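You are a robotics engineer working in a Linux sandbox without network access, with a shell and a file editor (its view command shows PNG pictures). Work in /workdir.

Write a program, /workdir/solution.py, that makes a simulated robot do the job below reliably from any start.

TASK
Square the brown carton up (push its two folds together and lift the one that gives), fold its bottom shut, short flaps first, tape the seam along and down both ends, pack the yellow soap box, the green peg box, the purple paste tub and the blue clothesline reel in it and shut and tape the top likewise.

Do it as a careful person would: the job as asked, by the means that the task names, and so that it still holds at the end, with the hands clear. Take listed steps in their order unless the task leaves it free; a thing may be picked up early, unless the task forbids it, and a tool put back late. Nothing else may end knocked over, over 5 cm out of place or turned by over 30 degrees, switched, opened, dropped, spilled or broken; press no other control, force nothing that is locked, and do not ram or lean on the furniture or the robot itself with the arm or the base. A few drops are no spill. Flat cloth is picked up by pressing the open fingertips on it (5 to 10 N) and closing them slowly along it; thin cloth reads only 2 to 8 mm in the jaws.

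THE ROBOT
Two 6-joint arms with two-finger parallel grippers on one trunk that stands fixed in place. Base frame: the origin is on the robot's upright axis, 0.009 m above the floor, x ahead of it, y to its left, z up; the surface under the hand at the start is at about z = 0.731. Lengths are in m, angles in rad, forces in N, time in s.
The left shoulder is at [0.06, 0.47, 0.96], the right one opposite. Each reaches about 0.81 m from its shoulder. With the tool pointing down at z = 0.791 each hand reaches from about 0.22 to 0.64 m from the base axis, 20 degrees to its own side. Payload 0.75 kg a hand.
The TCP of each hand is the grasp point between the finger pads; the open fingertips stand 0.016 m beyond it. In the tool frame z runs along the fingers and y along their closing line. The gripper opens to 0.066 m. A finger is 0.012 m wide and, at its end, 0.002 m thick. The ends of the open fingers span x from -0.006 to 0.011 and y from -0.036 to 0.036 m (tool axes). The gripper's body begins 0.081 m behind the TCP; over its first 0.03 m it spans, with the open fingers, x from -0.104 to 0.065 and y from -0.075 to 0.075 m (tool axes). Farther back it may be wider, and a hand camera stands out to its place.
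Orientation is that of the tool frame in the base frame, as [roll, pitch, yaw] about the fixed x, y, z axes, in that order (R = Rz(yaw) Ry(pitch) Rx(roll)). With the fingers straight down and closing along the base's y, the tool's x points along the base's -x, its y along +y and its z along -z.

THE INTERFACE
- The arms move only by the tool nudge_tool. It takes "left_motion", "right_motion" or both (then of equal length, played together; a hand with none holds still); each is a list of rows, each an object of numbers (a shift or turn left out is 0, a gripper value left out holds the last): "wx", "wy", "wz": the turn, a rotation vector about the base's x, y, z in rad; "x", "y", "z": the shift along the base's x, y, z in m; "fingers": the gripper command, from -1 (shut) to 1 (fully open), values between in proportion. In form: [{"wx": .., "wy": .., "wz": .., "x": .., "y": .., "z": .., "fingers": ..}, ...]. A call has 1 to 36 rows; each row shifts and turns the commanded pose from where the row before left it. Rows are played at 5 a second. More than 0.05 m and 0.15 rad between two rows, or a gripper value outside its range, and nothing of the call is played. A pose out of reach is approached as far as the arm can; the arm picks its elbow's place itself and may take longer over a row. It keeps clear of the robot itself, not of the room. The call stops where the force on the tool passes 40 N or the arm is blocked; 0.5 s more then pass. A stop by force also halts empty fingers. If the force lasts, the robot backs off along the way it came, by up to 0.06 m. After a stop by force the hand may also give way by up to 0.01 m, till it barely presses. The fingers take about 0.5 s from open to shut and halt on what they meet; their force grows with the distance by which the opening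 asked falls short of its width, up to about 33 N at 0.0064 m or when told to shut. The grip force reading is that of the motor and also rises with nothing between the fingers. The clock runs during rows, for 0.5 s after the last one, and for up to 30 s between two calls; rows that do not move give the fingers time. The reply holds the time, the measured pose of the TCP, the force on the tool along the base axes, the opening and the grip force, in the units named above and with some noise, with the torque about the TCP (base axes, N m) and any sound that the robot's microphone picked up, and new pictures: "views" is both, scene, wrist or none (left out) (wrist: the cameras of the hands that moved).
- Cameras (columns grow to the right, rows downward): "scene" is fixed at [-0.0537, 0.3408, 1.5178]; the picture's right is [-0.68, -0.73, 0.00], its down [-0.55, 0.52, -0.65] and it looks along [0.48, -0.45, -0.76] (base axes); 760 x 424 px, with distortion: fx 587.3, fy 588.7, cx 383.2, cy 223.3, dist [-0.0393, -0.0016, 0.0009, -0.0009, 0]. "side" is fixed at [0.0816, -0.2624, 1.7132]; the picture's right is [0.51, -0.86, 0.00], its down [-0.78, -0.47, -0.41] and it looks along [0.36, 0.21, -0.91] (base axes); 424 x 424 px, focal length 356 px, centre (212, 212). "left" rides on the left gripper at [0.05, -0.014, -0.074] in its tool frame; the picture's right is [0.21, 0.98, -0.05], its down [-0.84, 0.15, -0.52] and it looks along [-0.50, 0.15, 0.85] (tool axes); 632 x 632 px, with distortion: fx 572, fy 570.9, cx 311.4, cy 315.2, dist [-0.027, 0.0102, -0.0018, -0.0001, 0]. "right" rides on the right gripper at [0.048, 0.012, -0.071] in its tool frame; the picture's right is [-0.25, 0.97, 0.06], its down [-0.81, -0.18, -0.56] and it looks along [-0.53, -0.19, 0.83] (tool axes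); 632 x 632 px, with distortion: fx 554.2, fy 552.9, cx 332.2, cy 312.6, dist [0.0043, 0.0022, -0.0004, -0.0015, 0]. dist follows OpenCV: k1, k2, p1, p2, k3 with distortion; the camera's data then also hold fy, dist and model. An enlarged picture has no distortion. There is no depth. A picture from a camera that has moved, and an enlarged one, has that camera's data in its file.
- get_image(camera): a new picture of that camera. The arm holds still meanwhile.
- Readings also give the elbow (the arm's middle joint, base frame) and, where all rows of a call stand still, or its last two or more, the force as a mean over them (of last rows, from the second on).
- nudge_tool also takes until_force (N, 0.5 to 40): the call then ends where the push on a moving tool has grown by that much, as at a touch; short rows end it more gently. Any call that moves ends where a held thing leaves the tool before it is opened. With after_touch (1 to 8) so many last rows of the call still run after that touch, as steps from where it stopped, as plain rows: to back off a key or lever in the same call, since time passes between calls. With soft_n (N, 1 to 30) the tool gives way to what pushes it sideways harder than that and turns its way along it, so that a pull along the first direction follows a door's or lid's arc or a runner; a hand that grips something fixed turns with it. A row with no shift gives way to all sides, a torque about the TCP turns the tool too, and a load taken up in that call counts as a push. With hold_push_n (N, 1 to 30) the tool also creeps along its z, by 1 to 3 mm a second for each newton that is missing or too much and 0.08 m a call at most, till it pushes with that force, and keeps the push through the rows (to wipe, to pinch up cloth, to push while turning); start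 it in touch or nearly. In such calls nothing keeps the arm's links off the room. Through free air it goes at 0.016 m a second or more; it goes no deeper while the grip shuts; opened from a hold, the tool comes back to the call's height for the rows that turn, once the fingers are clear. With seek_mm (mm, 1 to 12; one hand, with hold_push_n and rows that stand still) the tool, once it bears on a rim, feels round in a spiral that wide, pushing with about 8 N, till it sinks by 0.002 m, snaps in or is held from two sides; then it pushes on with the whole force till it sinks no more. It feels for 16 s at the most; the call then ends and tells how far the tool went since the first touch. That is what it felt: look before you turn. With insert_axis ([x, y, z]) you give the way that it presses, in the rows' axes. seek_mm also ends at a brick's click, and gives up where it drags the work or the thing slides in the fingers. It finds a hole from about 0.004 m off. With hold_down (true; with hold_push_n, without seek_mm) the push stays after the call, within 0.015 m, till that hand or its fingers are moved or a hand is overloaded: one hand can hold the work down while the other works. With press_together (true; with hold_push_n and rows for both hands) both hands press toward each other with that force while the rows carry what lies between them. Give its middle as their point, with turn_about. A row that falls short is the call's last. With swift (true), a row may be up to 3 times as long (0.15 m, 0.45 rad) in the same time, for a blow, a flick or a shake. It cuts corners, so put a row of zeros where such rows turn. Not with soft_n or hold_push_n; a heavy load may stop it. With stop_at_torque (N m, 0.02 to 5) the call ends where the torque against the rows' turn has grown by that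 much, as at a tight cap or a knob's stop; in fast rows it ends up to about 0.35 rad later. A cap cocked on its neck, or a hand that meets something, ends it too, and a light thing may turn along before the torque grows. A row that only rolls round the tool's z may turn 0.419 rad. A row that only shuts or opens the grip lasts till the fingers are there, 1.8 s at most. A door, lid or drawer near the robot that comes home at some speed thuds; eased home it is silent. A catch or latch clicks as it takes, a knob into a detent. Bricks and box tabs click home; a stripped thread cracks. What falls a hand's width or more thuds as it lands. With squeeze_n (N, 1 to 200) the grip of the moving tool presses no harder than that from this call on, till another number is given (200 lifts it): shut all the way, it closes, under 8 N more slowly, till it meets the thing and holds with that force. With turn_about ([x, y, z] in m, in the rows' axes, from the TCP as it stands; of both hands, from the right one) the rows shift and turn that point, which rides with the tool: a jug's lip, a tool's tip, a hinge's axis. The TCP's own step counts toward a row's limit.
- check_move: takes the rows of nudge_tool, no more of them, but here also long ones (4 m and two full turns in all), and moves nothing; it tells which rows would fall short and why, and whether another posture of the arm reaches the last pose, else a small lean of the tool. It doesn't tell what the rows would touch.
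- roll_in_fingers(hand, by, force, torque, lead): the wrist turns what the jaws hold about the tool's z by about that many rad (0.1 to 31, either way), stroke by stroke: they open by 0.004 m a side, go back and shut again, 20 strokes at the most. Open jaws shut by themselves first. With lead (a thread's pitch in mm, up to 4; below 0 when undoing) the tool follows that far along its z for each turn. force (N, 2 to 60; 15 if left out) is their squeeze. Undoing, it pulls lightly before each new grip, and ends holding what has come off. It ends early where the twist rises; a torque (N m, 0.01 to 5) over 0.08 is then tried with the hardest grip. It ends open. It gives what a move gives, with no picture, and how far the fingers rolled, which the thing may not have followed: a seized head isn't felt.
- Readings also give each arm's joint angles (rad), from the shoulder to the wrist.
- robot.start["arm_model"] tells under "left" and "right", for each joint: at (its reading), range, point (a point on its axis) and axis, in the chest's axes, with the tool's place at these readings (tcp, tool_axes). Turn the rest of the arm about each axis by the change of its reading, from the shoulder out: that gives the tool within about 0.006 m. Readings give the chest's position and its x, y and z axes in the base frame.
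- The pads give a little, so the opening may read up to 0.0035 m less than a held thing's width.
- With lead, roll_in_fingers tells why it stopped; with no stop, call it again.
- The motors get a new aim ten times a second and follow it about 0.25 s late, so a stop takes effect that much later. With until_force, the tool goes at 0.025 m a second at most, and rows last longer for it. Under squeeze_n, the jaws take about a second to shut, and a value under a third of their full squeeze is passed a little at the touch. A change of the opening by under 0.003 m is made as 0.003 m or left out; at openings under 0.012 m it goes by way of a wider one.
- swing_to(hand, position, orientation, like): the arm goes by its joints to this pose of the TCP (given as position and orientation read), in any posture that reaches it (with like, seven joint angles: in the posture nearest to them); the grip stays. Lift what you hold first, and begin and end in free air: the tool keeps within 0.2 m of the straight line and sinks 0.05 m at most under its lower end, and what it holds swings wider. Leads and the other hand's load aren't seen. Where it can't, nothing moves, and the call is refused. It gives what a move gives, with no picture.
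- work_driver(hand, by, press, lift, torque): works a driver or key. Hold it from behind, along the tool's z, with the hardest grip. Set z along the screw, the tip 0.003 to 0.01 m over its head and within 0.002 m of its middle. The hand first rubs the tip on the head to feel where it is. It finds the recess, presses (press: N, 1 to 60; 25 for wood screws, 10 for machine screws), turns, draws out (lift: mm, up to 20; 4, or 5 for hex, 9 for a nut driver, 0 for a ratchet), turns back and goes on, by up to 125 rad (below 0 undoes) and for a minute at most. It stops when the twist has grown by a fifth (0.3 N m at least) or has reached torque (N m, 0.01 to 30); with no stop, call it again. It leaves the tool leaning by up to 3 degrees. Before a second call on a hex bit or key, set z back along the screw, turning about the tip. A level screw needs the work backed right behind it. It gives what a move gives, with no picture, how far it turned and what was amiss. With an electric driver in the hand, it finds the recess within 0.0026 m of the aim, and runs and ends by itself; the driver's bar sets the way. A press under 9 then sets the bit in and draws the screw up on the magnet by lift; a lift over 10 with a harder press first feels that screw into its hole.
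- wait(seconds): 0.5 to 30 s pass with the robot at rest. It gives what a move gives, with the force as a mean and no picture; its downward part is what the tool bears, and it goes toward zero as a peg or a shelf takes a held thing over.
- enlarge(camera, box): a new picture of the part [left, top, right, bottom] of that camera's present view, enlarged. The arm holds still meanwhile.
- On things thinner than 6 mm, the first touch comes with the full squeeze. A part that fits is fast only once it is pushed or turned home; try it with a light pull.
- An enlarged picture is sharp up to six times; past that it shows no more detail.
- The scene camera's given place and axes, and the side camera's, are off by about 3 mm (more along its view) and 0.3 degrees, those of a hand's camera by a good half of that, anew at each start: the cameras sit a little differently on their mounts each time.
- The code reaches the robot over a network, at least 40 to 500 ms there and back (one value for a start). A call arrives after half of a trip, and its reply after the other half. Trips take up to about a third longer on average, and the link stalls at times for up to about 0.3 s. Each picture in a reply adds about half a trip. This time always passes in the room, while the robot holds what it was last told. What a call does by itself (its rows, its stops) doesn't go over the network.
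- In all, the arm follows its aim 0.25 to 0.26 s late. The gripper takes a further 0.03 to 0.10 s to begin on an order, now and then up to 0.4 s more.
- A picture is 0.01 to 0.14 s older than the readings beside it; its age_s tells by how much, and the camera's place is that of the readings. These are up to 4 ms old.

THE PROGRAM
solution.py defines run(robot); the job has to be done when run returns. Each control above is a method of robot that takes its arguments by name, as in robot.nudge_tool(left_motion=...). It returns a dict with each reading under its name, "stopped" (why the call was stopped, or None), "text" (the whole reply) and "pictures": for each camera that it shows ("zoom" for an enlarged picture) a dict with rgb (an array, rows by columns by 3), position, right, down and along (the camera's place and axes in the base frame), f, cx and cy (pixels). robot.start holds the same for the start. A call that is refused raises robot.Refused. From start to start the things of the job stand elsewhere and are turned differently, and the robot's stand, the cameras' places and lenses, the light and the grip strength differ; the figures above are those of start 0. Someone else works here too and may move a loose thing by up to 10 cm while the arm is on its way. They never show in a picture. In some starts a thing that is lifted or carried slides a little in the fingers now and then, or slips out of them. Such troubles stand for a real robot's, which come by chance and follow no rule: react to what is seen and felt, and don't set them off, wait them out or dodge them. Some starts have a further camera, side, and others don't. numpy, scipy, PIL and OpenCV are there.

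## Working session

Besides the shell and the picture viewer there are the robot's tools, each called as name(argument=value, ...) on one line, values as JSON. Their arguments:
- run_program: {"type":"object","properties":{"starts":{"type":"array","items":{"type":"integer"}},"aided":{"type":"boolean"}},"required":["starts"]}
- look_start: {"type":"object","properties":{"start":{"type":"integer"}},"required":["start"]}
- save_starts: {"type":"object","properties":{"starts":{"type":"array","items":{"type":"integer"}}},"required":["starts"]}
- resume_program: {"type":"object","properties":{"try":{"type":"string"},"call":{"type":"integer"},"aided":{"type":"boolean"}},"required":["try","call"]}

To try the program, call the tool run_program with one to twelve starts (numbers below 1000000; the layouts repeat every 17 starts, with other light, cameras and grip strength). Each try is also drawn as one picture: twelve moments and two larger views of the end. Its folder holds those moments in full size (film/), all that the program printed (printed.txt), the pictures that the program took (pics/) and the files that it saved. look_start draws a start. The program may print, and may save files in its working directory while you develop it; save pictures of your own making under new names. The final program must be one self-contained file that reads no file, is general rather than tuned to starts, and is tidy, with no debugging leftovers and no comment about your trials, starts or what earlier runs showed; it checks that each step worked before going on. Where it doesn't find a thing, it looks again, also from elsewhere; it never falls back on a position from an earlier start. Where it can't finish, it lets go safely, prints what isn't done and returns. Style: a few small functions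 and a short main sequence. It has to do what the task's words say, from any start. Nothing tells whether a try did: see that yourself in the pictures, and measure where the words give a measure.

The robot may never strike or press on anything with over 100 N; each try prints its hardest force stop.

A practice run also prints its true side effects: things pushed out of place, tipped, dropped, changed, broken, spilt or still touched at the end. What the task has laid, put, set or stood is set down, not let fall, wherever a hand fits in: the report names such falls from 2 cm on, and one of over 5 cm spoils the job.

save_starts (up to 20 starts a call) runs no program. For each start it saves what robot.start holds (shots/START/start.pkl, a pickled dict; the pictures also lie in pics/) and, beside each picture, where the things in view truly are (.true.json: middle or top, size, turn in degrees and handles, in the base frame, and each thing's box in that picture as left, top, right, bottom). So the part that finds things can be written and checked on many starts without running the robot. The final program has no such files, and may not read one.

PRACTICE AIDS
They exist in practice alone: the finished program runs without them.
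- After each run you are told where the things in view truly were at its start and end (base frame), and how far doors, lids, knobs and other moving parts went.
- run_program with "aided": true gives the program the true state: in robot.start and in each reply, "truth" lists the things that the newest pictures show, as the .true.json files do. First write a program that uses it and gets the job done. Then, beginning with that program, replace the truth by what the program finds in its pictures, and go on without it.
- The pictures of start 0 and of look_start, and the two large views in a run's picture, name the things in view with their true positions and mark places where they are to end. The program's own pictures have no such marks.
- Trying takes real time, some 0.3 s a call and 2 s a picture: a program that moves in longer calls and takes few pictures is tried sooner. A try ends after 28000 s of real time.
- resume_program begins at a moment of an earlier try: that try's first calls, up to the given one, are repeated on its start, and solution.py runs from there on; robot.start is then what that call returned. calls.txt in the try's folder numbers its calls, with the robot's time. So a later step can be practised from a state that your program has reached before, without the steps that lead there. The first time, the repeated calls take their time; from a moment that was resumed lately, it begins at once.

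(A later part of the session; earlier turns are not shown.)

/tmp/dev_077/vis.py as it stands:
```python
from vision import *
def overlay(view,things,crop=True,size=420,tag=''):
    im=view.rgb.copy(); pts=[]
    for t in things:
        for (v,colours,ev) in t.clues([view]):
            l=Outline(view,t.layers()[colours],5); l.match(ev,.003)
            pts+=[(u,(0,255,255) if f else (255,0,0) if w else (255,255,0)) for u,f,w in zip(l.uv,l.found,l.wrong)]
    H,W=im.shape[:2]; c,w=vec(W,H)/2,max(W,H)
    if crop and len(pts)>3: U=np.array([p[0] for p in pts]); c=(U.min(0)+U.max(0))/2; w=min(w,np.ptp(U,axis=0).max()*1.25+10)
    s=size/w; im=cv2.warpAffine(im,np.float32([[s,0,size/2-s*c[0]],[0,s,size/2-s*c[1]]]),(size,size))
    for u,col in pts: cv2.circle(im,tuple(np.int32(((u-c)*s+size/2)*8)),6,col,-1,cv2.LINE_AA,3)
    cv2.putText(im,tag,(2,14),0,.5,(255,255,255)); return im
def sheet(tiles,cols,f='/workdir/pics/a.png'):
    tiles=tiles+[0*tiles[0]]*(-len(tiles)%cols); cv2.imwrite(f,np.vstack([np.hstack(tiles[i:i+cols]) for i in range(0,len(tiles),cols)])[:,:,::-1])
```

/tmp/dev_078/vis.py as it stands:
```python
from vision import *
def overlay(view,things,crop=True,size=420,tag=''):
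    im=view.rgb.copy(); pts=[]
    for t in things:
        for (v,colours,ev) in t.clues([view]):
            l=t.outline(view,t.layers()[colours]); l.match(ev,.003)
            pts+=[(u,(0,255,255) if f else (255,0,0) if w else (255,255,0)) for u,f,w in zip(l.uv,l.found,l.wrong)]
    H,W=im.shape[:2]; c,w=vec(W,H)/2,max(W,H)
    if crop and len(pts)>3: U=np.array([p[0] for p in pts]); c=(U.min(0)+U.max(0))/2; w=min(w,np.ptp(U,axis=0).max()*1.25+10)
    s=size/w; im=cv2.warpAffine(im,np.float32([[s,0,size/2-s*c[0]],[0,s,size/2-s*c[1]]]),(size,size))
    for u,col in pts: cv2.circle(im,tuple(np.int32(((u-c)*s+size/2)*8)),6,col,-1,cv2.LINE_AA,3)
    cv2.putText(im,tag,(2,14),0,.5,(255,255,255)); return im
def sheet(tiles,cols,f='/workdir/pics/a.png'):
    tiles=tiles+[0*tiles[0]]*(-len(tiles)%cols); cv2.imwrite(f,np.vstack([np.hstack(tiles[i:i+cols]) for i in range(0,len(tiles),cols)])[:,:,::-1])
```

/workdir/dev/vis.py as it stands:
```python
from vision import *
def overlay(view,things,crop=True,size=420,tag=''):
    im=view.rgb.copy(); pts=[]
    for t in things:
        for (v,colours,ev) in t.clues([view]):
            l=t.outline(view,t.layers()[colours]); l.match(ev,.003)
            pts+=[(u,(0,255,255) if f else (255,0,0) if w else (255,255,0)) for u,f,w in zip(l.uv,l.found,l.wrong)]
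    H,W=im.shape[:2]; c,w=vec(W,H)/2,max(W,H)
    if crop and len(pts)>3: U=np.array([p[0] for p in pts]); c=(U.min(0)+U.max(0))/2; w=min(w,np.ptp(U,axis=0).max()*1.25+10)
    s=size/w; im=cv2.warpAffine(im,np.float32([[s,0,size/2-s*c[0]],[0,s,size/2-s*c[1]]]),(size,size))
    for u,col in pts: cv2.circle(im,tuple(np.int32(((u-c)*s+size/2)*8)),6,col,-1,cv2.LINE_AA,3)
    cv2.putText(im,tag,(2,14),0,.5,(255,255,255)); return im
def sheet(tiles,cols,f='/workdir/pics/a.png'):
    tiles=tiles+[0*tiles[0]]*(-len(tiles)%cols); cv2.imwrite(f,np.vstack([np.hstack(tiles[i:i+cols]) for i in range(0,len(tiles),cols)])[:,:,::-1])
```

```bash
cd /workdir && cat dev/job2.py dev/job3.py
```

```text
from job1 import *

# ---------------------------------------------------------------- folding the flaps

FAR, LEFT, NEAR, RIGHT = range(4)
ON_FLAPS, ON_BOTTOM = .187, .105


def flap(K, which, angle):
    """A flap's frame: x points outward, y along the hinge and z along the flap."""
    return K @ pose(R=rot(Z, 90 * which)) @ pose((.12, 0, -.004) if which % 2 else (.085, 0, 0), rot(Y, -angle))


def see_carton(bench, *flaps):
    """Looks at the standing carton, whose flaps should be at the given angles; gives its pose."""
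    carton = bench.things['carton']
    carton.form[1:1 + len(flaps)] = flaps
    bench.look(carton, (3, 8, 8, 8, 8))
    return carton.T


def push_strokes(K, side):
    """The edge of the lower pad pushes a short flap down."""
    def stroke(turn, roll):
        poses = []
        for angle, off in [(0, .035)] + [(a, .003) for a in (0, 0, 8, 16, 24, 32, 40, 50, 60, 70, 80, 90, 96, 75, 50)] + [(40, .03)]:
            R = K[:3, :3] @ aim(turn - 90 * side, min(35, 28 + .7 * angle), roll)
            poses.append(tip_at(place(flap(K, 2 - side, angle), (off, -.038 * side, .064)) + .02 * R[:, 1] * np.sign(R[2, 1]), R))
        return poses
    return [(abs(turn) / 20, stroke(turn, roll)) for turn, roll in product((0, -15, 15), (90, -90))]


def crease_strokes(K):
    """The jaws straddle the right wall and squeeze its flap against it."""
    way = ((0, 100), (8, 50), (13, 30), (19, 12), (19, -2), (20, -14), (20, -23), (19, -30), (16, -33), (13, -36), (13, -38),
           (13, -38), (22, -25), (22, 100))
    return [(abs(tilt - 5) / 5, [K @ tip_at(vec(24, y - 122, z - 4) / 1000, rot(Y, -25) @ rot(X, -tilt) @ aim(90, 90, 90)) for y, z in way])
            for tilt in (5, 15, -5)]


def turn_strokes(K, side):
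    """The fingers pinch the end of a long flap and turn it down."""
    def stroke(down, roll):
        T = tip_at((0, .097, .072 - down * 2e-4), aim(-90, down, roll))
        poses = [flap(K, 1 - side, angle) @ T for angle in (0, 10, 20, 30, 40, 50, 60, 70, 78, 80, 59 - 9 * side)]
        return [poses[0] @ pose(-.05 * Z)] + poses + [poses[-1] @ pose(-.05 * Z)]
    return [(abs(down - 10) / 10, stroke(down, roll)) for down, roll in product((-10, 0, 10, 20), (0, 180))]


def seam_strokes(K):
    """The open left fingers come down astride the seam."""
    return [(abs(turn) / 10 + abs(down - 40) / 10,
             [K @ tip_at((0, .07, z), aim(turn - 90, down)) for z in (.1, .07, .06, .045, .03, .015, .006)])
            for turn, down in product((0, -15, 15, -30), (25, 33, 40, 50))]


def crease(bench, K):
    """Folds the right short flap over so far and so long that it stays down."""
    stroke = bench.go('right', crease_strokes(K), .066)
    bench.move(dict(right=stroke[1:2]))
    for part, opening in ((stroke[2:6], .044), (stroke[6:9], .026)):
        bench.follow(dict(right=part))
        bench.grip(dict(right=opening))
    bench.follow(dict(right=stroke[9:-2]))
    bench.note('deep')  # dev
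    bench.rest(60)
    bench.grip(dict(right=.066))
    bench.move(dict(right=stroke[-2:-1]), push=dict(right=NONE))
    bench.move(dict(right=stroke[-1:]))


def turn_down(bench, K, hand):
    """Turns a long flap nearly shut and keeps hold of it; gives the rest of the stroke."""
    stroke = bench.go(hand, turn_strokes(K, bench.arms[hand].side), .04)
    bench.follow({hand: stroke[1:2] * 2}, 3)
    bench.grip({hand: 0})
    bench.press({hand: bench.arms[hand].push - 2 * Z})
    bench.follow({hand: stroke[2:-2]}, 4)
    return stroke[-2:]


def fold_shut(bench):
    """Folds the upper flaps shut, the short ones first, and leaves the left hand holding the seam down."""
    K = see_carton(bench)
    strokes = {hand: bench.go(hand, push_strokes(K, arm.side), .04) for hand, arm in bench.arms.items()}
    bench.move({hand: strokes[hand][1:2] for hand in HANDS}, .05)
    bench.follow({hand: strokes[hand][2:-3] for hand in HANDS})
    bench.note('short')  # dev
    bench.rest(20)
    bench.move(dict(right=strokes['right'][-3:-1]), .05, push=dict(right=NONE))
    bench.move(dict(right=strokes['right'][-1:]), .05)
    bench.leave('right', K, (0, -.03, .04))
    crease(bench, see_carton(bench, 0, 95, 0, 55))
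    near = turn_down(bench, see_carton(bench, 0, 95, 0, 95), 'right')
    bench.leave('left', K, (0, 0, .02), (0, .13, .03))
    far = turn_down(bench, see_carton(bench, 0, 90, 80), 'left')
    bench.rest(60)
    bench.move(dict(left=far[:1], right=near[:1]), .06, push=dict(left=NONE))
    bench.grip(dict(left=.03))
    bench.move(dict(left=far[1:]))
    hold = bench.go('left', seam_strokes(see_carton(bench, 48, 90, 68)), .066)
    bench.follow(dict(left=hold[1:5]))
    bench.press(dict(right=NONE))
    bench.grip(dict(right=.016))
    bench.move(dict(right=near[1:]), .06)
    bench.follow(dict(left=hold[5:]), 10)
    bench.press(dict(left=-10 * Z))
    see_carton(bench, 90, 90, 90)


# ---------------------------------------------------------------- taping

def gun_grip(slant=30):
    """The tool's pose on the gun. The more the fingers slant along the handle, the firmer they hold it."""
    return pose(.043 * X, rot(Y, -slant) @ aim(0, 90, 180)) @ pose(.006 * Z)


def gun_strokes(G, held, spare=0):
    """The fingers come down on the handle and tip the gun up on its nose, first letting it swivel to the slant of `held`."""
    corners, pivot = np.vstack(gun_shape()['red orange yellow']) - .005 * Z, pose(.043 * X)
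    inward = unit(vec(*Arm('right').shoulder[:2], G[2, 3]) - G[:3, 3])

    def stroke(slant, turn, shift, way, tip):
        swivel = rot(Y, np.degrees(np.arcsin(held[0, 2])) - slant)
        tips = [*blend(pose(), pose(R=swivel), (0, .5)), *blend(pose(R=swivel), pose(R=rot(rot(Z, way) @ Y, tip)), (0, .3, .6, 1))]
        poses = [pose(shift * (1 - T[2, 2])) @ G @ pivot @ pose(R=rot(Z, turn)) @ T @ inv(pivot) for T in tips]
        poses = [pose((G[2, 3] - .029 + spare * (.3 - T[2, 0]) - place(T, corners)[:, 2].min()) * Z) @ T @ grip
                 for T, grip in zip(poses, blend(gun_grip(slant), held, (0, .5, 1, 1, 1, 1)))]
        return [pose(.08 * Z) @ poses[0]] + poses + [pose(.04 * Z) @ poses[-1]]
    return [(abs(slant - 20) / 40 + abs(turn) / 10 + 4 * norm(shift - .15 * G[:3, 0]) + abs(way) / 100 + (72 - tip) / 10,
             stroke(slant, turn, shift, way, tip))
            for slant, turn, shift, way, tip in product((0, 15, 28), (0, 8, -8, 16, -16), (.15 * G[:3, 0], NONE, .3 * inward, -.25 * inward),
                                                        (0, 40, -40), (72, 55))]


def gun_poses(K, held, places):
    """Tool poses from the roller's place on the carton and the gun's elevation, swing and lean."""
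    def tool(y, z, elevation, swing=0, x=0, lean=0):
        R = rot(Z, swing) @ rot(Y, -lean) @ rot(X, elevation) @ np.transpose([-Y, Z, -X])
        return K @ pose((x, y, z), R) @ pose(-ROLLER) @ held
    return [tool(*numbers) for numbers in places]


def right_end_strokes(K, held):
    way = ((-.16, .03), (-.16, -.042), (-.124, -.042), (-.124, -.02), (-.124, 0), (-.138, .022))
    return [(abs(e - 115) / 15, gun_poses(K, held, [(y, z, e) for y, z in way])) for e in (115, 125, 100, 88)]


def top_strokes(K, held):
    way = [(-.106, .026)] + [(y, .0145) for y in np.linspace(-.106, .117, 10)]
    return [(abs(e - 100) / 15, gun_poses(K, held, [(y, z, np.interp(y, (-.11, 0, .065, .117), (e, e, 86, 66))) for y, z in way]))
            for e in (100, 112, 88)]


def left_end_strokes(K, held):
    def stroke(e, swing, lean):
        way = ((.134, .02, 50), (.145, -.002, e), (.127, -.002, e), (.127, -.021, e), (.127, -.042, e), (.139, -.048, 56),
               (.165, -.045, 56), (.15, .06, 75))
        return gun_poses(K, held, [(y, z, up, swing, 0, lean * (up == e)) for y, z, up in way])
    return [((e - 29) / 3 + swing / 2 + lean / 8, stroke(e, swing, lean)) for e, swing, lean in product((29, 33, 37), (0, 3, 6), (0, 6, 12))]


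def steady_strokes(K):
    """The left fingers press on the far edge of the carton."""
    return [(abs(down - 40) / 20, [K @ tip_at((.066, y, z), aim(turn - 90, down, roll)) for z in (.03, .004)])
            for y, turn, down, roll in product((.09, .06, .03), (0, -15, -30), (20, 30, 45), (45, 90, 135))]


def hold_gun(bench):
    return bench.check_grip(bench.things['gun'], ROLLER, (gun_grip(36), gun_grip(49)))


def take_gun(bench):
    gun = bench.things['gun']
    for _ in range(3):
        stroke = bench.approach('right', gun, lambda: gun_strokes(gun.T, gun_grip()), .05)
        bench.follow(dict(right=[pose(.035 * Z) @ stroke[1]]), 3)
        if bench.follow(dict(right=[pose(.005 * Z) @ stroke[1], stroke[1]]), 3, .04) and norm(bench.lag('right')) < .01:
            bench.grip(dict(right=0), squeeze_n=12)
            if .018 < bench.width('right') < .034:
                break
        bench.grip(dict(right=.05), squeeze_n=200)
        bench.leave('right', pose(), .08 * Z)
    else:
        raise Failed('the gun cannot be gripped')
    gun.home = gun.T if gun.home is None else gun.home
    bench.carry('right', gun, .25)
    bench.move(dict(right=stroke[2:4]), .06, push=dict(right=NONE))
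    bench.grip(dict(right=0), squeeze_n=200)
    gun.T = bench.measured('right') @ inv(gun_grip())
    bench.carry('right', gun, .4, (.12, .015, 0))
    bench.move(dict(right=stroke[4:]), .08)
    hold_gun(bench)


def put_gun(bench, G):
    gun = bench.things['gun']
    for _ in range(2):
        stroke = bench.go('right', [(cost, poses[:0:-1]) for cost, poses in gun_strokes(G, hold_gun(bench), .014)], but=(), enough=-.003)
    bench.move(dict(right=stroke[1:]), .05)
    bench.follow(dict(right=[pose(-.004 * Z) @ stroke[-1]]), 2, .03, -5 * Z)
    bench.release(gun, .05, G[2, 3])
    bench.leave('right', G, .09 * Z)


def roll(bench, normal, force, most, poses):
    """Leads the roller through the poses on a face; where no tape is heard to unroll, it presses harder."""
    sunk = more = 0
    for T in poses:
        bench.heard = ''
        for more in np.arange(max(more - .5, 0), most - force + .1, 1.5):
            bench.follow(dict(right=[pose(-sunk * Z) @ T]), 3, .04, (force + more) * normal)
            sunk = np.clip(sunk - bench.lag('right')[2] * normal[2], -.008, .008)
            if 'rip' in bench.heard:
                break
        print(f'+{more}', end=' ')  # dev
    bench.roller(bench.things['carton'].T)  # dev


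def run_tape(bench):
    """Runs the gun up the right end, along the seam and down the left end, while the left hand steadies the carton."""
    K, held = bench.things['carton'].T, gun_grip(36)
    hanging = gun_poses(K, gun_grip(8), [(-.19, .04, 100)])
    bench.go('right', [(a + b, hanging + end + top) for (a, end), (b, top) in product(right_end_strokes(K, held), top_strokes(K, held))])
    for squeeze in (12, 200):  # in a looser grip the gun swings back if its weight has swivelled it
        bench.grip(dict(right=0), squeeze_n=squeeze)
    end = bench.onward('right', right_end_strokes(K, hold_gun(bench)))
    bench.move(dict(right=end[:2]))
    roll(bench, K[:3, 1], 6, 9, end[2:5])
    bench.move(dict(right=end[5:]), .05, push=dict(right=NONE))
    top = bench.onward('right', top_strokes(K, hold_gun(bench)))
    bench.follow(dict(right=top[:1] * 2), 3)
    roll(bench, -Z, 6.5, 11, top[1:5])
    bench.leave('left', K, (0, 0, .04), (.12, .15, .1))
    roll(bench, -Z, 7, 11.5, top[5:-2])
    K = see_carton(bench)
    end = bench.onward('right', left_end_strokes(K, hold_gun(bench)))
    steady = bench.go('left', steady_strokes(K), .01, enough=.025, other=bench.swept('right', top[-2:] + end[:-1]))
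    bench.follow(dict(left=steady[1:]), 3)
    bench.press(dict(left=bench.arms['left'].push - 14 * Z))
    roll(bench, -Z, 4.5, 4.5, top[-2:])
    bench.move(dict(right=end[:1]), .05, push=dict(right=NONE))
    bench.follow(dict(right=end[1:2]), 2, .05)
    roll(bench, -K[:3, 1], 5, 9.5, end[2:5])
    bench.move(dict(right=end[5:6]), .05, push=dict(right=NONE))
    bench.move(dict(right=end[6:7]), .05)
    bench.leave('left', K, (0, 0, .04), (.12, .15, .1))
    bench.move(dict(right=end[7:]), .08)


def check_tape(bench):
    """All along the seam and down both ends, some camera must show more orange than on the card at either side."""
    carton = bench.things['carton']
    for hand, turn in (('right', 40), ('left', 0)):
        end = Thing('end', partial(box_shape, 'orange'), carton.T @ pose((0, .13 * bench.arms[hand].side, -.05)), (.1, .002, .05))
        bench.watch(hand, end, turn, down=40, distance=.35)
    K = see_carton(bench, 90, 90, 90)
    spots = [(vec(0, y, .002), Z) for y in np.linspace(-.108, .108, 19)]
    spots += [(vec(0, .122 * side, z), side * Y) for side, z in product((-1, 1), (-.016, -.028, -.04))]
    points = place(K, [[spot + x * X for x in (-.05, -.012, .012, .05)] for spot, _ in spots])
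    tints = []
    for view in bench.views(carton):
        uv, eye = view.project(points), place(inv(K), view.T[:3, 3])
        orange = sample(ndimage.uniform_filter(view.chroma @ (.5, -.85), 5), uv)
        seen = (orange > .2).all(1) & [unit(eye - spot) @ normal > .2 for spot, normal in spots]
        tints.append(orange @ (-.5, .5, .5, -.5) * seen)
    print('   tint', *np.int32(np.max(tints, 0) * 100))  # dev
    if np.max(tints, 0).min() < .14:
        raise Failed('the tape has a gap')


def tape(bench, rest):
    """Tapes the upper seam; afterwards the gun is laid at `rest`."""
    if not bench.arms['left'].push.any():
        hold = bench.go('left', seam_strokes(see_carton(bench)), .066)
        bench.follow(dict(left=hold[1:]), 10)
        bench.press(dict(left=-10 * Z))
        see_carton(bench, 90, 90, 90)
    take_gun(bench)
    run_tape(bench)
    put_gun(bench, rest)
    check_tape(bench)


# ---------------------------------------------------------------- standing the carton up and turning it over

def raise_strokes(K, site):
    """The right hand pinches the upper bottom flap of the lying carton and carries the carton upright to the site."""
    middles = blend(K @ pose(-.0505 * Z, rot(Y, 90)), site @ pose(-.0505 * Z), (.1, .3, .6, .9, 1, 1))
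    way = [pose((*M[:2, 3], site[2, 3] - ON_FLAPS + up + rot(Y, angle)[0] @ (.089, 0, .1365)), M[:3, :3] @ rot(Y, angle - 90 + sag))
           @ pose(.0505 * Z) for M, angle, up, sag in zip(middles, (20, 45, 70, 90, 90, 90), (.01, .02, .03, .03, .025, 0), (0, 2, 3, 0, 0, 0))]

    def stroke(y, slant, roll):
        T = tip_at((.002, y, .05 + slant * 2e-4), aim(-90, 90 + slant, roll))
        poses = [pose(-.012 * Z) @ flap(K, FAR, -20) @ T] + [flap(W, FAR, 0) @ T for W in way]
        return [poses[0] @ pose(-.06 * Z)] + poses + [poses[-1] @ pose(-.05 * Z)]
    return [(abs(y) * 20, stroke(y, slant, roll))
            for (y, slant), roll in product(((.04, -25), (0, 0), (0, 25), (-.04, 45), (-.065, 60), (-.085, 80)), (0, 180))]


def flip_strokes(K, site, side):
    """The hands clamp the carton by its ends; the right one rolls it over, and the left one is its pivot."""
    start, end = K @ pose(-.064 * Z), site @ pose(-.039 * Z)
    way = blend(start, end, np.linspace(0, 1, 7))
    way[:, 2, 3] = K[2, 3]

    def grip(out, tilt, roll):
        return tip_at((0, side * (.122 + out), 0), aim(-90 * side, tilt, roll))

    def stroke(roll):
        return ([pose(.08 * Z) @ start @ grip(.03, 14, roll), start @ grip(.03, 14, roll), start @ grip(0, 14, roll)]
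                + [T @ grip(0, 0 if roll else 7, roll * (1 - i / 6)) for i, T in enumerate(way)]
                + [pose(up * Z) @ end @ grip(out, 14, 0) for up, out in ((.02, 0), (0, 0), (0, .025), (.1, .03))])
    return [(0, stroke(roll)) for roll in ((0,) if side > 0 else (180, -180))]


def sites(bench, height):
    """Poses for the carton, the cheaper the better both arms reach round it."""
    return [(10 * np.hypot(x - .39, y + .21) + abs(yaw - 55 - 180 * y) / 10, pose((x, y, bench.table + height), rot(Z, yaw)))
            for x, y, yaw in product(np.arange(.33, .48, .03), np.arange(-.3, -.08, .03), range(0, 40, 5))]


def working_costs(bench, K):
    """The costs of shutting and taping the carton where it stands at K."""
    for strokes in (left_end_strokes, right_end_strokes, top_strokes):
        yield bench.rate('right', strokes(K, gun_grip(40)), .026, ('carton', 'gun'))
    yield bench.rate('right', crease_strokes(K), .066)
    for hand, strokes in product(HANDS, (push_strokes, turn_strokes)):
        yield bench.rate(hand, strokes(K, bench.arms[hand].side), .04, ('carton', *GOODS))


def stand_up(bench):
    """Stands the carton bottom up and square where the arms can work on it."""
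    def costs(K):
        yield bench.crowding(carton, .025)
        yield from working_costs(bench, K)
        yield bench.rate('right', raise_strokes(lying, K), .05)
        yield bench.rate('right', grasps, .05, ('gun',), 0)
        for hand, arm in bench.arms.items():
            yield bench.rate(hand, [(0, poses[:10]) for _, poses in flip_strokes(K, K, arm.side)], .025, ('carton', 'gun'))

    carton = bench.things['carton']
    lying, grasps = carton.T, gun_strokes(bench.things['gun'].T, gun_grip())
    site = bench.best_place(carton, sites(bench, ON_FLAPS), costs)
    stroke = bench.approach('right', carton, lambda: raise_strokes(carton.T, site), .05)
    bench.move(dict(right=stroke[1:2]), .06)
    bench.grip(dict(right=0))
    bench.move(dict(right=stroke[2:-2]), .07)
    carton.T = pose(.02 * Z) @ site
    bench.watch('left', carton, down=60)
    bench.look(carton, (3, 4), (.02, .02, .01, .05, .05, .1))
    grip = inv(level(carton.T, site[2, 3])) @ stroke[-2]
    tipped = site @ pose((-.087, 0, -ON_FLAPS - .002), rot(Y, -4)) @ pose((.087, 0, ON_FLAPS))
    bench.move(dict(right=[pose(.015 * Z) @ tipped @ grip, tipped @ grip]), .04)
    carton.T = tipped
    for _ in range(4):
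        bench.look(carton, (3, 4), (.02, .02, .005, .02, .03, .1))
        if abs(carton.form[0]) < 1:
            break
        grip = pose(-np.clip(carton.form[0], -6, 6) * .003 * Y) @ grip
        bench.move(dict(right=[tipped @ grip]), .03)
    bench.move(dict(right=[site @ grip]), .03)
    bench.grip(dict(right=.05))
    bench.leave('right', bench.tool('right'), (0, 0, -.05))
    carton.T = site
    see_carton(bench, 0)


def tape_bottom(bench):
    """Tapes the bottom and lays the gun where it is out of the way of the hand that turns the carton over."""
    def costs(G):
        yield bench.crowding(gun, .03)
        yield bench.rate('right', flip_strokes(K, pose((ON_BOTTOM - ON_FLAPS) * Z) @ K, -1), .05, enough=.025)
        yield bench.rate('right', gun_strokes(G, gun_grip()), .05, ('gun',), 0)

    gun, K = bench.things['gun'], bench.things['carton'].T
    shifts = [vec(x, y, 0) for x, y in product(np.arange(-.15, .16, .05), np.arange(-.2, .01, .05))]
    tape(bench, bench.best_place(gun, [(5 * norm(shift), pose(shift) @ gun.T) for shift in shifts], costs))


def tape_top(bench):
    tape(bench, bench.things['gun'].home)


def turn_over(bench):
    def costs(site):
        yield bench.crowding(carton, .015)
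        for hand, arm in bench.arms.items():
            yield bench.rate(hand, flip_strokes(K, site, arm.side), .025)
        yield from working_costs(bench, site)

    def both(first, last):
        return {hand: strokes[hand][first:last] for hand in HANDS}

    def clamp(T, down=0):
        return {hand: -10 * arm.side * T[:3, 1] - down * Z for hand, arm in bench.arms.items()}

    carton, K = bench.things['carton'], see_carton(bench)
    shut, upright = carton.form, vec(-carton.form[0], 0, 0, 0, 0, 90)
    carton.form = upright
    site = bench.best_place(carton, sites(bench, ON_BOTTOM), costs)
    carton.form = shut
    strokes = {hand: bench.go(hand, flip_strokes(K, site, arm.side), .05 * (hand == 'right')) for hand, arm in bench.arms.items()}
    bench.move(both(1, 2))
    bench.follow({hand: blend(*strokes[hand][1:3], (.8, 1)) for hand in HANDS}, 2)
    bench.press(clamp(K))
    bench.move(both(3, 4), .06)
    bench.move(both(4, 10), .08, push=clamp(site))
    bench.note('180')  # dev
    bench.move(both(10, 11), .08)
    bench.move(both(11, 12), .03, push=clamp(site, 2))
    bench.press(dict(left=NONE, right=NONE))
    bench.move(both(12, 14), .08)
    carton.T, carton.form = site, upright
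    see_carton(bench)
from job2 import *

# ---------------------------------------------------------------- packing

SLOTS = {'soap box': (-.048, .066), 'peg box': (.042, .06), 'paste tub': (.042, -.022), 'clothesline reel': (-.048, -.016)}


def grip_on(turn, tilt, pitch):
    """A grip across a good, in its frame: turned, tilted toward one finger and pitched about the closing line."""
    R = rot(Z, turn) @ rot(X, tilt) @ rot(Y, pitch) @ aim(0, 90)
    return tip_at(.008 * R[:, 2] * (1, 1, 0) + max(.015, .004 + .033 * abs(R[2, 1])) * Z, R)


def down_to(T, height=.07):
    return [pose(height * Z) @ T, T]


def turns_of(good):
    return range(0, 360, 180 if len(good.form) == 3 else 30)


def slot_of(bench, good):
    """Where a good is let go; it leans toward the middle, since only there the hand fits in."""
    x, y = SLOTS[good.name]
    return bench.things['carton'].T @ pose((x, y, -.085), rot(Y, -555 * x) @ rot(Z, 90))


def packing_grips(bench, good):
    """The grips, with their costs, with which the right hand best reaches into the carton."""
    blocks = bench.room('carton', *GOODS) + list(bench.things['carton'].blocks(False))
    rated = [(abs(pitch) / 30 + bench.choose('right', [(0, down_to(slot_of(bench, good) @ grip_on(turn, 0, pitch), .21))],
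                                             blocks, good.form[-2] + .012, None, .008)[0], turn, pitch)
             for turn, pitch in product((0, 180), (0, -15, 15, -22, 22))]
    return [(cost, grip_on(turn, 0, pitch)) for (cost, _, pitch), turn in product(sorted(rated)[:4], turns_of(good))]


def ground(bench, T):
    """The height of the board or of the table under T."""
    over = block_distance(level(T, bench.table)[:3, 3], bench.things['board'].blocks()) < .001
    return bench.table + .012 * over


def is_packed(bench, good):
    corners = place(inv(bench.things['carton'].T), good.corners())
    return (np.abs(corners.mean(0)[:2]) < (.075, .11)).all() and corners[:, 2].max() < -.005


def find_good(bench, good):
    """Looks for a good that is not where it should be, with the nearer hand first."""
    last = level(good.T, bench.table + .006)
    for hand in HANDS[::1 if last[1, 3] > 0 else -1]:
        with suppress(Failed):
            good.T = last
            bench.find(hand, good, .3, range(0, 180, 15))
            good.T = level(good.T, ground(bench, good.T))
            return
    raise Failed(f'the {good.name} is not to be seen')


def pick(bench, hand, good, grips):
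    """Takes a good with the best of the grips."""
    stroke = bench.approach(hand, good, lambda: [(cost, down_to(good.T @ grip)) for cost, grip in grips], .066)
    good.home = level(good.T, ground(bench, good.T))
    low = good.home @ inv(good.T) @ stroke[1]
    if not bench.follow({hand: [pose(.03 * Z) @ low, low, low]}, 2, .05) or norm(bench.lag(hand)) > .012:
        raise Failed(f'the fingers do not get round the {good.name}')
    bench.grip({hand: 0}, squeeze_n=10)
    if abs(bench.width(hand) - good.form[-2]) > .01:
        raise Failed(f'the {good.name} is not between the fingers')
    bench.carry(hand, good, .1)
    bench.move({hand: stroke[:1]}, .08, push={hand: NONE})
    bench.check_grip(good)


def set_down(bench, good, T, height, turns=(0,)):
    """Lowers the held good from a height to the pose T and lets go."""
    hand, blocks = good.hand, bench.room('carton', *GOODS) + list(bench.things['carton'].blocks(False))
    strokes = [(0, down_to(T @ pose(R=rot(Z, turn)) @ good.grip, height)) for turn in turns]
    stroke = bench.choose(hand, strokes, blocks, bench.width(hand), None, .008)[1]
    if stroke is None:
        raise Failed(f'the {hand} hand cannot set the {good.name} down')
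    goal = bench.go(hand, [(0, stroke)], enough=-1)[1] @ inv(good.grip)
    low = goal @ bench.check_grip(good)
    bench.follow({hand: [pose(z * Z) @ low for z in np.linspace(height, 0, int(height / .05) + 2)] + [low]}, 2, .08)
    bench.press({hand: NONE})
    bench.release(good, bench.width(hand) + .012, T[2, 3])
    bench.move({hand: [low @ pose(-.025 * Z), pose(height * Z) @ low @ pose(-.01 * Z)]}, .08)


def hand_over(bench, good, right_grips):
    """The left hand sets a good down where the right one can take it."""
    def costs(T):
        yield bench.crowding(good, .005) if T[2, 3] == bench.table else 1000 * max(0, block_distance(good.corners()[::2], [top]).max())
        yield bench.rate('right', [(cost, down_to(T @ grip)) for cost, grip in right_grips], .066, (good.name,), .003)
        yield bench.rate('left', [(cost, down_to(T @ grip)) for cost, grip in left_grips], .066, (good.name,), .003)

    def rated(grips, T):
        return sorted([(cost + bench.rate('left', [(0, down_to(T @ grip))], .066, (good.name,), .003), grip) for cost, grip in grips],
                      key=lambda g: g[0])

    top = next(bench.things['board'].blocks())
    left_grips = rated([(abs(tilt) / 6 + abs(pitch) / 30, grip_on(turn, tilt, pitch))
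                        for turn, tilt, pitch in product(turns_of(good), (0, 12, -12, 22, -22), range(-45, 46, 15))], good.T)[:8]
    spot = bench.best_place(good, [(3 * np.hypot(x - .35, y), pose((x, y, bench.table + z), rot(Z, yaw))) for x, y, z, yaw in product(
        np.arange(.28, .5, .04), np.arange(-.08, .13, .04), (0, .012), range(0, 360, 30))], costs)
    pick(bench, 'left', good, rated(left_grips, spot)[:1])
    set_down(bench, good, spot, .07)
    bench.watch('left', bench.things['carton'], 20, down=45, distance=.55)


def put_in(bench, good):
    grips = packing_grips(bench, good)
    if bench.rate('right', [(cost, down_to(good.T @ grip)) for cost, grip in grips], .066, (good.name,), .003) > grips[0][0] + 1.5:
        hand_over(bench, good, grips)
    pick(bench, 'right', good, grips)
    see_carton(bench)
    set_down(bench, good, slot_of(bench, good), .21, turns_of(good))
    good.T = level(good.T, bench.table + .009)
    bench.watch('right', good, down=80, distance=.38)
    bench.look(good, spread=(.02, .02, .003, .05, .05, .1))
    bench.inside()  # dev


def pack(name, bench):
    good = bench.things[name]
    if good.home is not None:
        find_good(bench, good)
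    if not is_packed(bench, good):
        good.home = good.T
        put_in(bench, good)
    if not is_packed(bench, good):
        raise Failed(f'the {name} is not in the carton')


# ---------------------------------------------------------------- the job

STEPS = [('finding the things', survey), ('squaring the carton up', square_up), ('standing it bottom up', stand_up),
         ('folding the bottom shut', fold_shut), ('taping the bottom', tape_bottom), ('turning the carton upright', turn_over),
         *[(f'packing the {name}', partial(pack, name)) for name in SLOTS],
         ('folding the top shut', fold_shut), ('taping the top', tape_top)]


def let_go(bench):
    """Sets down what is held where it came from, and draws the hands back."""
    for thing in bench.things.values():
        with suppress(Failed):
            if thing.hand and thing.name in GOODS:
                bench.check_grip(thing)
                set_down(bench, thing, thing.home, .07)
            elif thing.hand:
                put_gun(bench, thing.home)
        if thing.hand and bench.width(thing.hand) < .012:
            bench.release(thing, .02, thing.home[2, 3])
    for hand, arm in bench.arms.items():
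        with suppress(Failed):
            if not arm.mass:
                bench.grip({hand: min(bench.width(hand) + .015, .066)}, squeeze_n=200)
            if gap(arm.balls(arm.q), bench.room()) < .02:
                bench.leave(hand, pose(), .02 * Z - .06 * bench.tool(hand)[:3, 2])


def attempt(bench, step, tries=3):
    """Does a step, and again if it did not work; gives what went wrong at the last try, or None."""
    for _ in range(tries):
        try:
            return step(bench)
        except (Failed, bench.robot.Refused) as error:
            trouble = error
            bench.failed(error)  # dev
            let_go(bench)
    return trouble


def run(robot):
    bench = Bench(robot)
    for i, (_, step) in enumerate(STEPS):
        trouble = attempt(bench, step)
        if trouble:
            print(f'Stopped because {trouble}. Not done:', '; '.join(words for words, _ in STEPS[i:]))
            return
```

```bash
cd /workdir && cat dev/log.py && cat runs/090*/log.txt | grep '^T' | cut -c1-120 && ls runs | tail -15
```

```text
"""debug wrapper round Bench"""
import traceback,sys,pickle,os,glob,copy
from vis import *
np.set_printoptions(precision=3,suppress=True,linewidth=220)
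NAMES={'soap box':'yellow soap box','peg box':'green peg box','paste tub':'purple paste tub','clothesline reel':'blue clothesline reel','gun':'red tape gun','board':'goods board','leaflet':'carton leaflet'}
def yaw(T): return np.degrees(np.arctan2(-T[0,1],T[1,1]))
def mm(v): return '('+' '.join(f'{x*1e3:.0f}' for x in v)+')'
def deg(v): return mm(np.degrees(v)/1e3)
_fit=Thing.fit
def fit(t,views,*a,**k): t.before=(t.T,t.form,t.grip,a[:2]); t.q=_fit(t,views,*a,**k); LAST[:]=views; return t.q
VERB=0; DUMP=1; os.makedirs('/tmp/dump',exist_ok=True); Thing.hand=Thing.grip=Thing.home=None; View.blocks={}; Thing.fit=fit; LAST=[]
class Log(Bench):
    heard=''
    def __init__(s,robot):
        s.n=s.moved=0; s.T={}; s.tiles=[]; s.upd(robot.start); Bench.__init__(s,robot)
    def upd(s,r):
        for t in r.get('truth') or []: s.T[t.get('name','carton leaflet')]=dict(t,n=s.n)
    def call(s,name,**k):
        r=Bench.call(s,name,**k); s.n+=1; s.upd(r)
        if name not in('get_image','enlarge'): s.moved=s.n
        known=('stops so far','t:','left_','right_','chest','left joints allow','right joints allow')
        ex=[l for l in r['text'].split('\n') if l and not l.startswith(known)] if name not in('get_image','enlarge') else []
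        if ex: print(f'[{s.n}]',' / '.join(e.split('; the commanded')[0][:150] for e in ex).replace('heard: ',''),end=' ' if len(ex)==1 and 'heard' in ex[0] else '\n')
        return r
    def err(s,name):
        th=s.things[name]; t=s.T.get(NAMES.get(name,'brown carton'))
        if not t: return '?'
        if name=='carton': K,f=s.true_carton(); return mm(th.T[:3,3]-K[:3,3])+f" r{deg(rotvec(th.T[:3,:3]@K[:3,:3].T))} "+' '.join(f'{a:.0f}/{b:.0f}' for a,b in zip(th.form,f))
        if name=='gun': a,b=th.T[:3,3]-t['handles'][0],place(th.T,(.0935,.0167,0))-t['centre']; return mm(a)+mm(a+(b-a)*2.5)
        c=np.vstack(sum(th.shape(*th.form).values(),[])); p=place(th.T,(c.min(0)+c.max(0))/2)
        return mm(p-t['centre'])+f" {(yaw(th.T)-t['yaw']+45)%90-45:.0f} "+(mm(np.sort(np.ptp(c,axis=0))-np.sort(t['size'])) if len(th.form) else '')
    def true_carton(s):
        nm=max(t['n'] for k,t in s.T.items() if k.startswith('brown'))
        T={k[13:]:t for k,t in s.T.items() if k.startswith('brown') and t['n']>=s.moved}
        a=s.a=next((180-T[k]['now'] if k[0]=='b' else T[k]['now'] for k in('back wall','left wall','right wall') if k in T),getattr(s,'a',2))
        d=.17*vec(0,-np.cos(np.radians(a)),np.sin(np.radians(a))); mid=dict(front=-d/2,back=d/2,left=.12*Y,right=-.12*Y); A=[];B=[]
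        for w,c in mid.items():
            for e,sg in(('top',1),('bottom',-1)):
                k=f'{w} {e} flap'
                if k in T: A.append(c+X*sg*(.0505 if w in('front','back') else .0465)); B.append(T[k]['pivot'])
        if '' in T: A.append(-d/2-.002*Z); B.append(T['']['centre'])
        if len(A)<3: return np.eye(4),np.zeros(5)
        A=np.array(A);B=np.array(B); R=Rotation.align_vectors(B-B.mean(0),A-A.mean(0))[0].as_matrix(); M=pose(B.mean(0)-R@A.mean(0),R)
        up=R[2,0]>.7; K=M@pose(R=rot(Y,90 if up else -90))@pose(.0505*Z)
        return K,[(a-90)*(-1 if up else 1)]+[T.get(f"{w} {'top' if up else 'bottom'} flap",{}).get('now',np.nan) for w in (('front','left','back','right') if up else ('back','left','front','right'))]
    def note(s,tag=''):
        s.call('get_image',camera=s.fixed[-1]); K,f=s.true_carton()
        print('  ',s.n,tag,mm(place(K,-.0505*Z)),f'y{yaw(K):.0f} t{deg(np.arcsin(K[2,:2]))}',*[f'{a:.0f}' for a in f],'lag',*[mm(rot(Z,-yaw(K))@s.lag(h)) for h in HANDS])
    def go(s,hand,c,*a,**k):
        r=Bench.go(s,hand,c,*a,**k)
        if VERB: i=[i for i,x in enumerate(c) if x[1] is r][0]; print('  ',s.n,'go',hand,i,'of',len(c),f'{c[i][0]:.1f}',deg(s.arms[hand].q))
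        return r
    def play(s,paths,*a,**k):
        r=Bench.play(s,paths,*a,**k)
        if VERB==3:
            if s.things['gun'].hand and s.arms['right'].push.any() and hasattr(s,'H') and place(inv(s.things['carton'].T)@s.tool('right')@inv(s.H),ROLLER)[1]>.11:
                s.roller(s.things['carton'].T); s.gunnote(); a=s.arms['right']; print('gaps',gap(a.balls(s.joints('right')),[],s.other('right')),gap(a.balls(s.joints('right')),s.room('carton')))
                sheet([overlay(v,[s.things['gun']],size=380,tag=f'{s.n} {v.camera}') for v in s.views(s.things['gun'])],3,f'g{s.n}.jpg')
        elif VERB>1 and 'gun' in s.things and s.things['gun'].hand: s.gunnote()
        elif VERB>1 and a and a[0] is not None: s.note(' '.join(h[0]+mm(s.force(h)/1e3) for h in paths))
        return r
    def gunnote(s):
        s.call('get_image',camera='right'); t=s.T['red tape gun']; H=s.measured('right'); h,c=place(inv(H),t['handles'][0]),place(inv(H),t['centre']); d=c-h; e=np.array(t['centre'])-t['handles'][0]
        print('  ',s.n,f"al{np.degrees(np.arctan2(d[2],d[0])):.0f} tw{np.degrees(np.arcsin(-d[1]/norm(d)))-10:.0f} el{np.degrees(np.arcsin(-e[2]/norm(e))):.0f} h{mm(h)} F{s.reply['right_finger_force']:.0f} w{s.width('right')*1e3:.1f}",mm(s.force('right')/1e3),'lag',mm(s.lag('right')),f"s{s.arms['right'].strain(s.arms['right'].q):.2f}")
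    def roller(s,K):
        s.call('get_image',camera='right'); t=s.T['red tape gun']; G=s.measured('right')@inv(s.H); h,c=place(inv(G),t['handles'][0]),place(inv(G),t['centre']); d=c-h-vec(.0936,.0165,0)
        D=pose(h,Rotation.from_rotvec((0,-d[2]/.0936,d[1]/.0936)).as_matrix()); print('  ',s.n,'roller',mm(place(inv(K)@G,ROLLER)),'true',mm(place(inv(K)@G@D,ROLLER)))
    def inside(s):
        K=s.true_carton()[0]; print('  ',*[k[:4]+mm(p)+f"t{t['tilt']}" for k in GOODS for t in [s.T[NAMES[k]]] for p in [place(inv(K),t['centre'])] if abs(p[1])<.13])
    def show(s,thing,tag):
        sheet([overlay(v,[thing],size=380,tag=f'{s.n} {v.camera}') for v in LAST[-4:]],4,f'look{s.n}.jpg')
        r=s.robot,s.first,s.reply; s.robot=s.first=None; s.reply={k:v for k,v in s.reply.items() if k!='pictures'}; DUMP and pickle.dump((s,thing,LAST),open(f'/tmp/dump/{os.path.basename(os.getcwd())}_{s.n}.pkl','wb')); s.robot,s.first,s.reply=r
        print('  ',s.n,tag,thing.name[:6],f'q{thing.q:.2f}',mm(thing.T[:2,3])+f'{yaw(thing.T):.0f}','err',s.err(thing.name))
    def look(s,thing,*a,**k):
        try: return Bench.look(s,thing,*a,**k)
        finally: s.show(thing,'look')
    def check_grip(s,thing,*a,**k):
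        s.H=H=Bench.check_grip(s,thing,*a,**k); s.show(thing,f'held{mm(H[:3,3])}a{np.degrees(np.arctan2(H[0,2],-H[2,2])):.0f} w{s.width(thing.hand)*1e3:.0f}'); return H
    def failed(s,e):
        for f in (sys.stdout,s.out): print('!!',s.n,e,[f'{f.name}:{f.lineno}' for f in traceback.extract_tb(e.__traceback__)[1:]],file=f)
    def save(s,stage):
        r=s.robot; s.robot=None; os.makedirs('st',exist_ok=True); pickle.dump((stage,s),open('st/'+'_'.join(f'{v:.4f}' for v in key(s.reply))+'.pkl','wb')); s.robot=r
def key(r): return np.r_[r['left_position'],r['right_position']]
def main(robot,stages,last=None,tries=3,verb=0):
    global VERB; VERB=verb
    from job3 import attempt
    out=sys.stdout; sys.stdout=open('log.txt','w',1); Log.out=out
    first=0
    if robot.start['t']>1:
        f=[f for f in sorted(glob.glob('/workdir/runs/*/st/*_*_*.pkl')) if np.abs(vec(*os.path.basename(f)[:-4].split('_'))-key(robot.start)).max()<.002][-1]; first,b=pickle.load(open(f,'rb')); b.robot=robot
    else: b=Log(robot)
    for i,(words,step) in list(enumerate(stages))[first:last]:
        if attempt(b,step,tries): print('FAILED',b.n,words); print('FAILED',b.n,words,file=out); return
        b.save(i+1); print(f'== {b.n} done:',words)
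        if i==0: print('  ',*[k[:3]+b.err(k)+f'q{t.q:.1f}' for k,t in b.things.items()])
Log.walls=[]
T 68 70 74 3.0 (2 3 3 4 3) 2/-0 (3 6 -2) (4 3 2) 2/5 2/5 2/5
T 88 70 74 6.5 (3 2 3 4 3) 2/0 (1 6 -2) (1 2 2) 2/6 2/6 2/6
T 108 70 74 10.0 (3 4 3 4 0) 2/0 (1 4 -3) (3 -1 0) 2/5 4/5 9/3
T 126 70 60 3.0 (3 1 3 2 2) 2/0 (2 2 -0) (1 -1 1) 2/6 2/6
T 144 70 60 6.5 (3 2 4 2 1) 2/0 (2 3 -2) (-0 1 -1) 2/5 12/1
T 162 70 60 10.0 (3 3 4 3 1) 2/0 (5 4 -1) (1 0 0) 2/-1 2/-2
T 180 70 60 13.5 (3 4 3 3 1) 2/-0 (8 11 -3) (-0 -7 -1) 2/0 2/-0
T 201 56 74 3.0 (-0 3 1 4 3) 2/0 (0 2 -2) (4 2 3) 2/5 2/5 2/5
T 221 56 74 6.5 (0 4 2 4 3) 2/0 (-2 2 -2) (2 2 3) 2/5 2/5 2/5
T 241 56 74 10.0 (0 3 2 4 1) 2/0 (1 4 -3) (-0 1 -0) 2/5 2/0 2/0
T 259 56 60 3.0 (1 2 1 2 2) 2/0 (-0 2 -1) (-0 2 1) 2/6 2/6
T 277 56 60 6.5 (1 2 0 2 0) 2/0 (1 4 -3) (-2 -2 -2) 2/5 5/4
T 295 56 60 10.0 (1 2 1 2 -1) 2/0 (1 4 -2) (-1 -0 -4) 2/0 2/0
T 313 56 60 13.5 (1 2 1 4 -0) 2/0 (1 10 -5) (4 -7 -3) 2/0 2/0
T 70 70 74 3.0 (5 -2 5 -1 3) 2/0 (1 5 -3) (2 2 1) 2/5 2/5 2/5
T 90 70 74 6.5 (5 -2 5 -2 5) 2/0 (1 -1 -1) (1 -3 5) 2/5 2/6 2/6
T 110 70 74 10.0 (5 -1 4 -2 7) 2/0 (0 -2 -1) (-0 -5 5) 2/5 2/6 2/6
T 128 70 60 3.0 (5 -2 5 -1 2) 2/0 (1 3 -3) (1 -2 3) 2/5 2/5
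T 146 70 60 6.5 (4 -2 5 -1 5) 2/0 (-0 0 -2) (3 -4 5) 2/5 2/5
T 164 70 60 10.0 (4 -0 5 0 7) 2/0 (0 -2 -1) (3 -7 6) 2/5 2/5
T 183 70 60 13.5 (5 1 5 0 3) 2/-0 (-3 -1 -1) (2 -5 5) 2/5 14/-0
T 206 56 74 3.0 (2 0 2 1 2) 2/0 (4 5 -4) (1 -3 2) 2/4 2/5 2/5
T 226 56 74 6.5 (3 1 3 1 6) 2/0 (-3 7 -7) (4 -1 5) 2/5 2/6 2/6
T 246 56 74 10.0 (2 1 3 1 9) 2/0 (0 6 -6) (3 -2 5) 2/5 2/6 2/6
T 264 56 60 3.0 (2 0 2 1 2) 2/0 (0 9 -8) (3 1 2) 2/4 2/4
T 283 56 60 6.5 (-5 0 -5 1 6) 2/0 (-1 9 -4) (-1 -28 6) 2/0 2/0
T 301 56 60 10.0 (-5 1 -4 1 8) 2/0 (-2 8 -3) (-2 -32 8) 2/0 2/0
T 319 56 60 13.5 (-5 1 -5 0 8) 2/0 (-1 8 -4) (-2 -31 6) 2/0 2/0
T 70 70 74 3.0 (1 3 1 3 3) 2/-0 (2 -1 0) (0 -3 -2) 2/4 2/5 2/5
T 90 70 74 6.5 (0 2 0 2 3) 2/-0 (3 -1 0) (-0 -5 -3) 2/4 2/5 2/5
T 110 70 74 10.0 (1 2 1 2 2) 2/-0 (2 -2 -0) (3 -16 -6) 2/-0 2/-0 2/-0
T 128 70 60 3.0 (1 2 1 2 2) 2/-0 (3 -2 -0) (3 -5 -2) 2/5 2/5
T 146 70 60 6.5 (0 2 1 2 4) 2/-0 (2 -3 -0) (4 -6 1) 2/5 2/5
T 164 70 60 10.0 (1 2 1 2 2) 2/-0 (2 -3 0) (-2 -6 -4) 2/-0 2/-0
T 182 70 60 13.5 (1 2 1 2 1) 2/-0 (10 6 -0) (6 -16 -2) 2/-0 2/-0
T 203 56 74 3.0 (-2 3 -1 3 3) 2/-0 (1 -4 -1) (1 -3 -1) 2/5 2/5 2/5
T 223 56 74 6.5 (-1 2 -1 3 5) 2/-0 (-0 -3 -1) (1 -3 2) 2/5 2/5 2/5
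T 243 56 74 10.0 (-1 3 -2 3 3) 2/-0 (2 -3 0) (-0 -3 -1) 2/4 2/5 7/3
T 261 56 60 3.0 (-1 2 -1 2 3) 2/-0 (2 -3 0) (0 -4 -1) 2/5 2/5
T 279 56 60 6.5 (-1 2 -1 3 5) 2/-0 (3 -1 -0) (4 -1 4) 2/5 2/5
T 297 56 60 10.0 (-1 2 -1 3 3) 2/-0 (2 -3 -0) (3 -3 1) 2/4 14/-0
T 315 56 60 13.5 (-1 2 -1 2 2) 2/-0 (10 7 -1) (7 -18 -2) 2/-0 2/-0
T 72 70 74 3.0 (2 2 3 2 3) 2/-0 (2 4 -2) (5 2 2) 2/6 2/6 2/6
T 93 70 74 6.5 (2 1 2 1 4) 2/1 (-0 2 -1) (4 -0 3) 2/6 2/6 2/6
T 114 70 74 10.0 (2 1 3 1 2) 2/0 (-1 2 -2) (2 -0 1) 2/5 3/5 15/-0
T 133 70 60 3.0 (2 2 2 2 3) 2/-0 (0 2 -1) (5 -0 3) 2/6 2/6
T 152 70 60 6.5 (2 2 2 1 3) 2/1 (0 1 -1) (2 -2 1) 2/6 2/6
T 171 70 60 10.0 (-5 1 -4 1 2) 2/0 (2 3 -0) (-0 -0 1) 2/6 2/6
T 190 70 60 13.5 (-5 1 -5 2 2) 2/-0 (7 7 -0) (4 -17 -2) 2/-0 2/-0
T 212 56 74 3.0 (-22 1 -20 1 3) 2/0 (7 11 -3) (4 -11 -1) 2/6 2/-0 2/-0
T 233 56 74 6.5 (-20 1 -18 1 4) 2/0 (5 8 -2) (3 -8 -1) 2/6 2/6 2/6
T 254 56 74 10.0 (-13 2 -13 2 2) 2/1 (6 8 -0) (2 -8 -3) 2/5 2/0 2/-0
T 273 56 60 3.0 (-12 1 -11 1 3) 2/1 (8 8 -2) (1 -8 -3) 2/6 2/6
T 292 56 60 6.5 (0 0 0 0 1) 2/1 (0 0 0) (0 0 0) 2/0 2/-0
T 313 56 60 10.0 (0 0 0 0 1) 2/-0 (0 0 0) (0 0 0) 2/-0 2/0
T 334 56 60 13.5 (0 0 0 0 1) 2/-0 (0 0 0) (0 0 0) 2/-0 2/0
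086_start20
087_start20
088_start17
088_start20
088_start21
088_start22
088_start23
088_start24
088_start25
088_start26
089_start24
090_start17
090_start21
090_start23
090_start25
```

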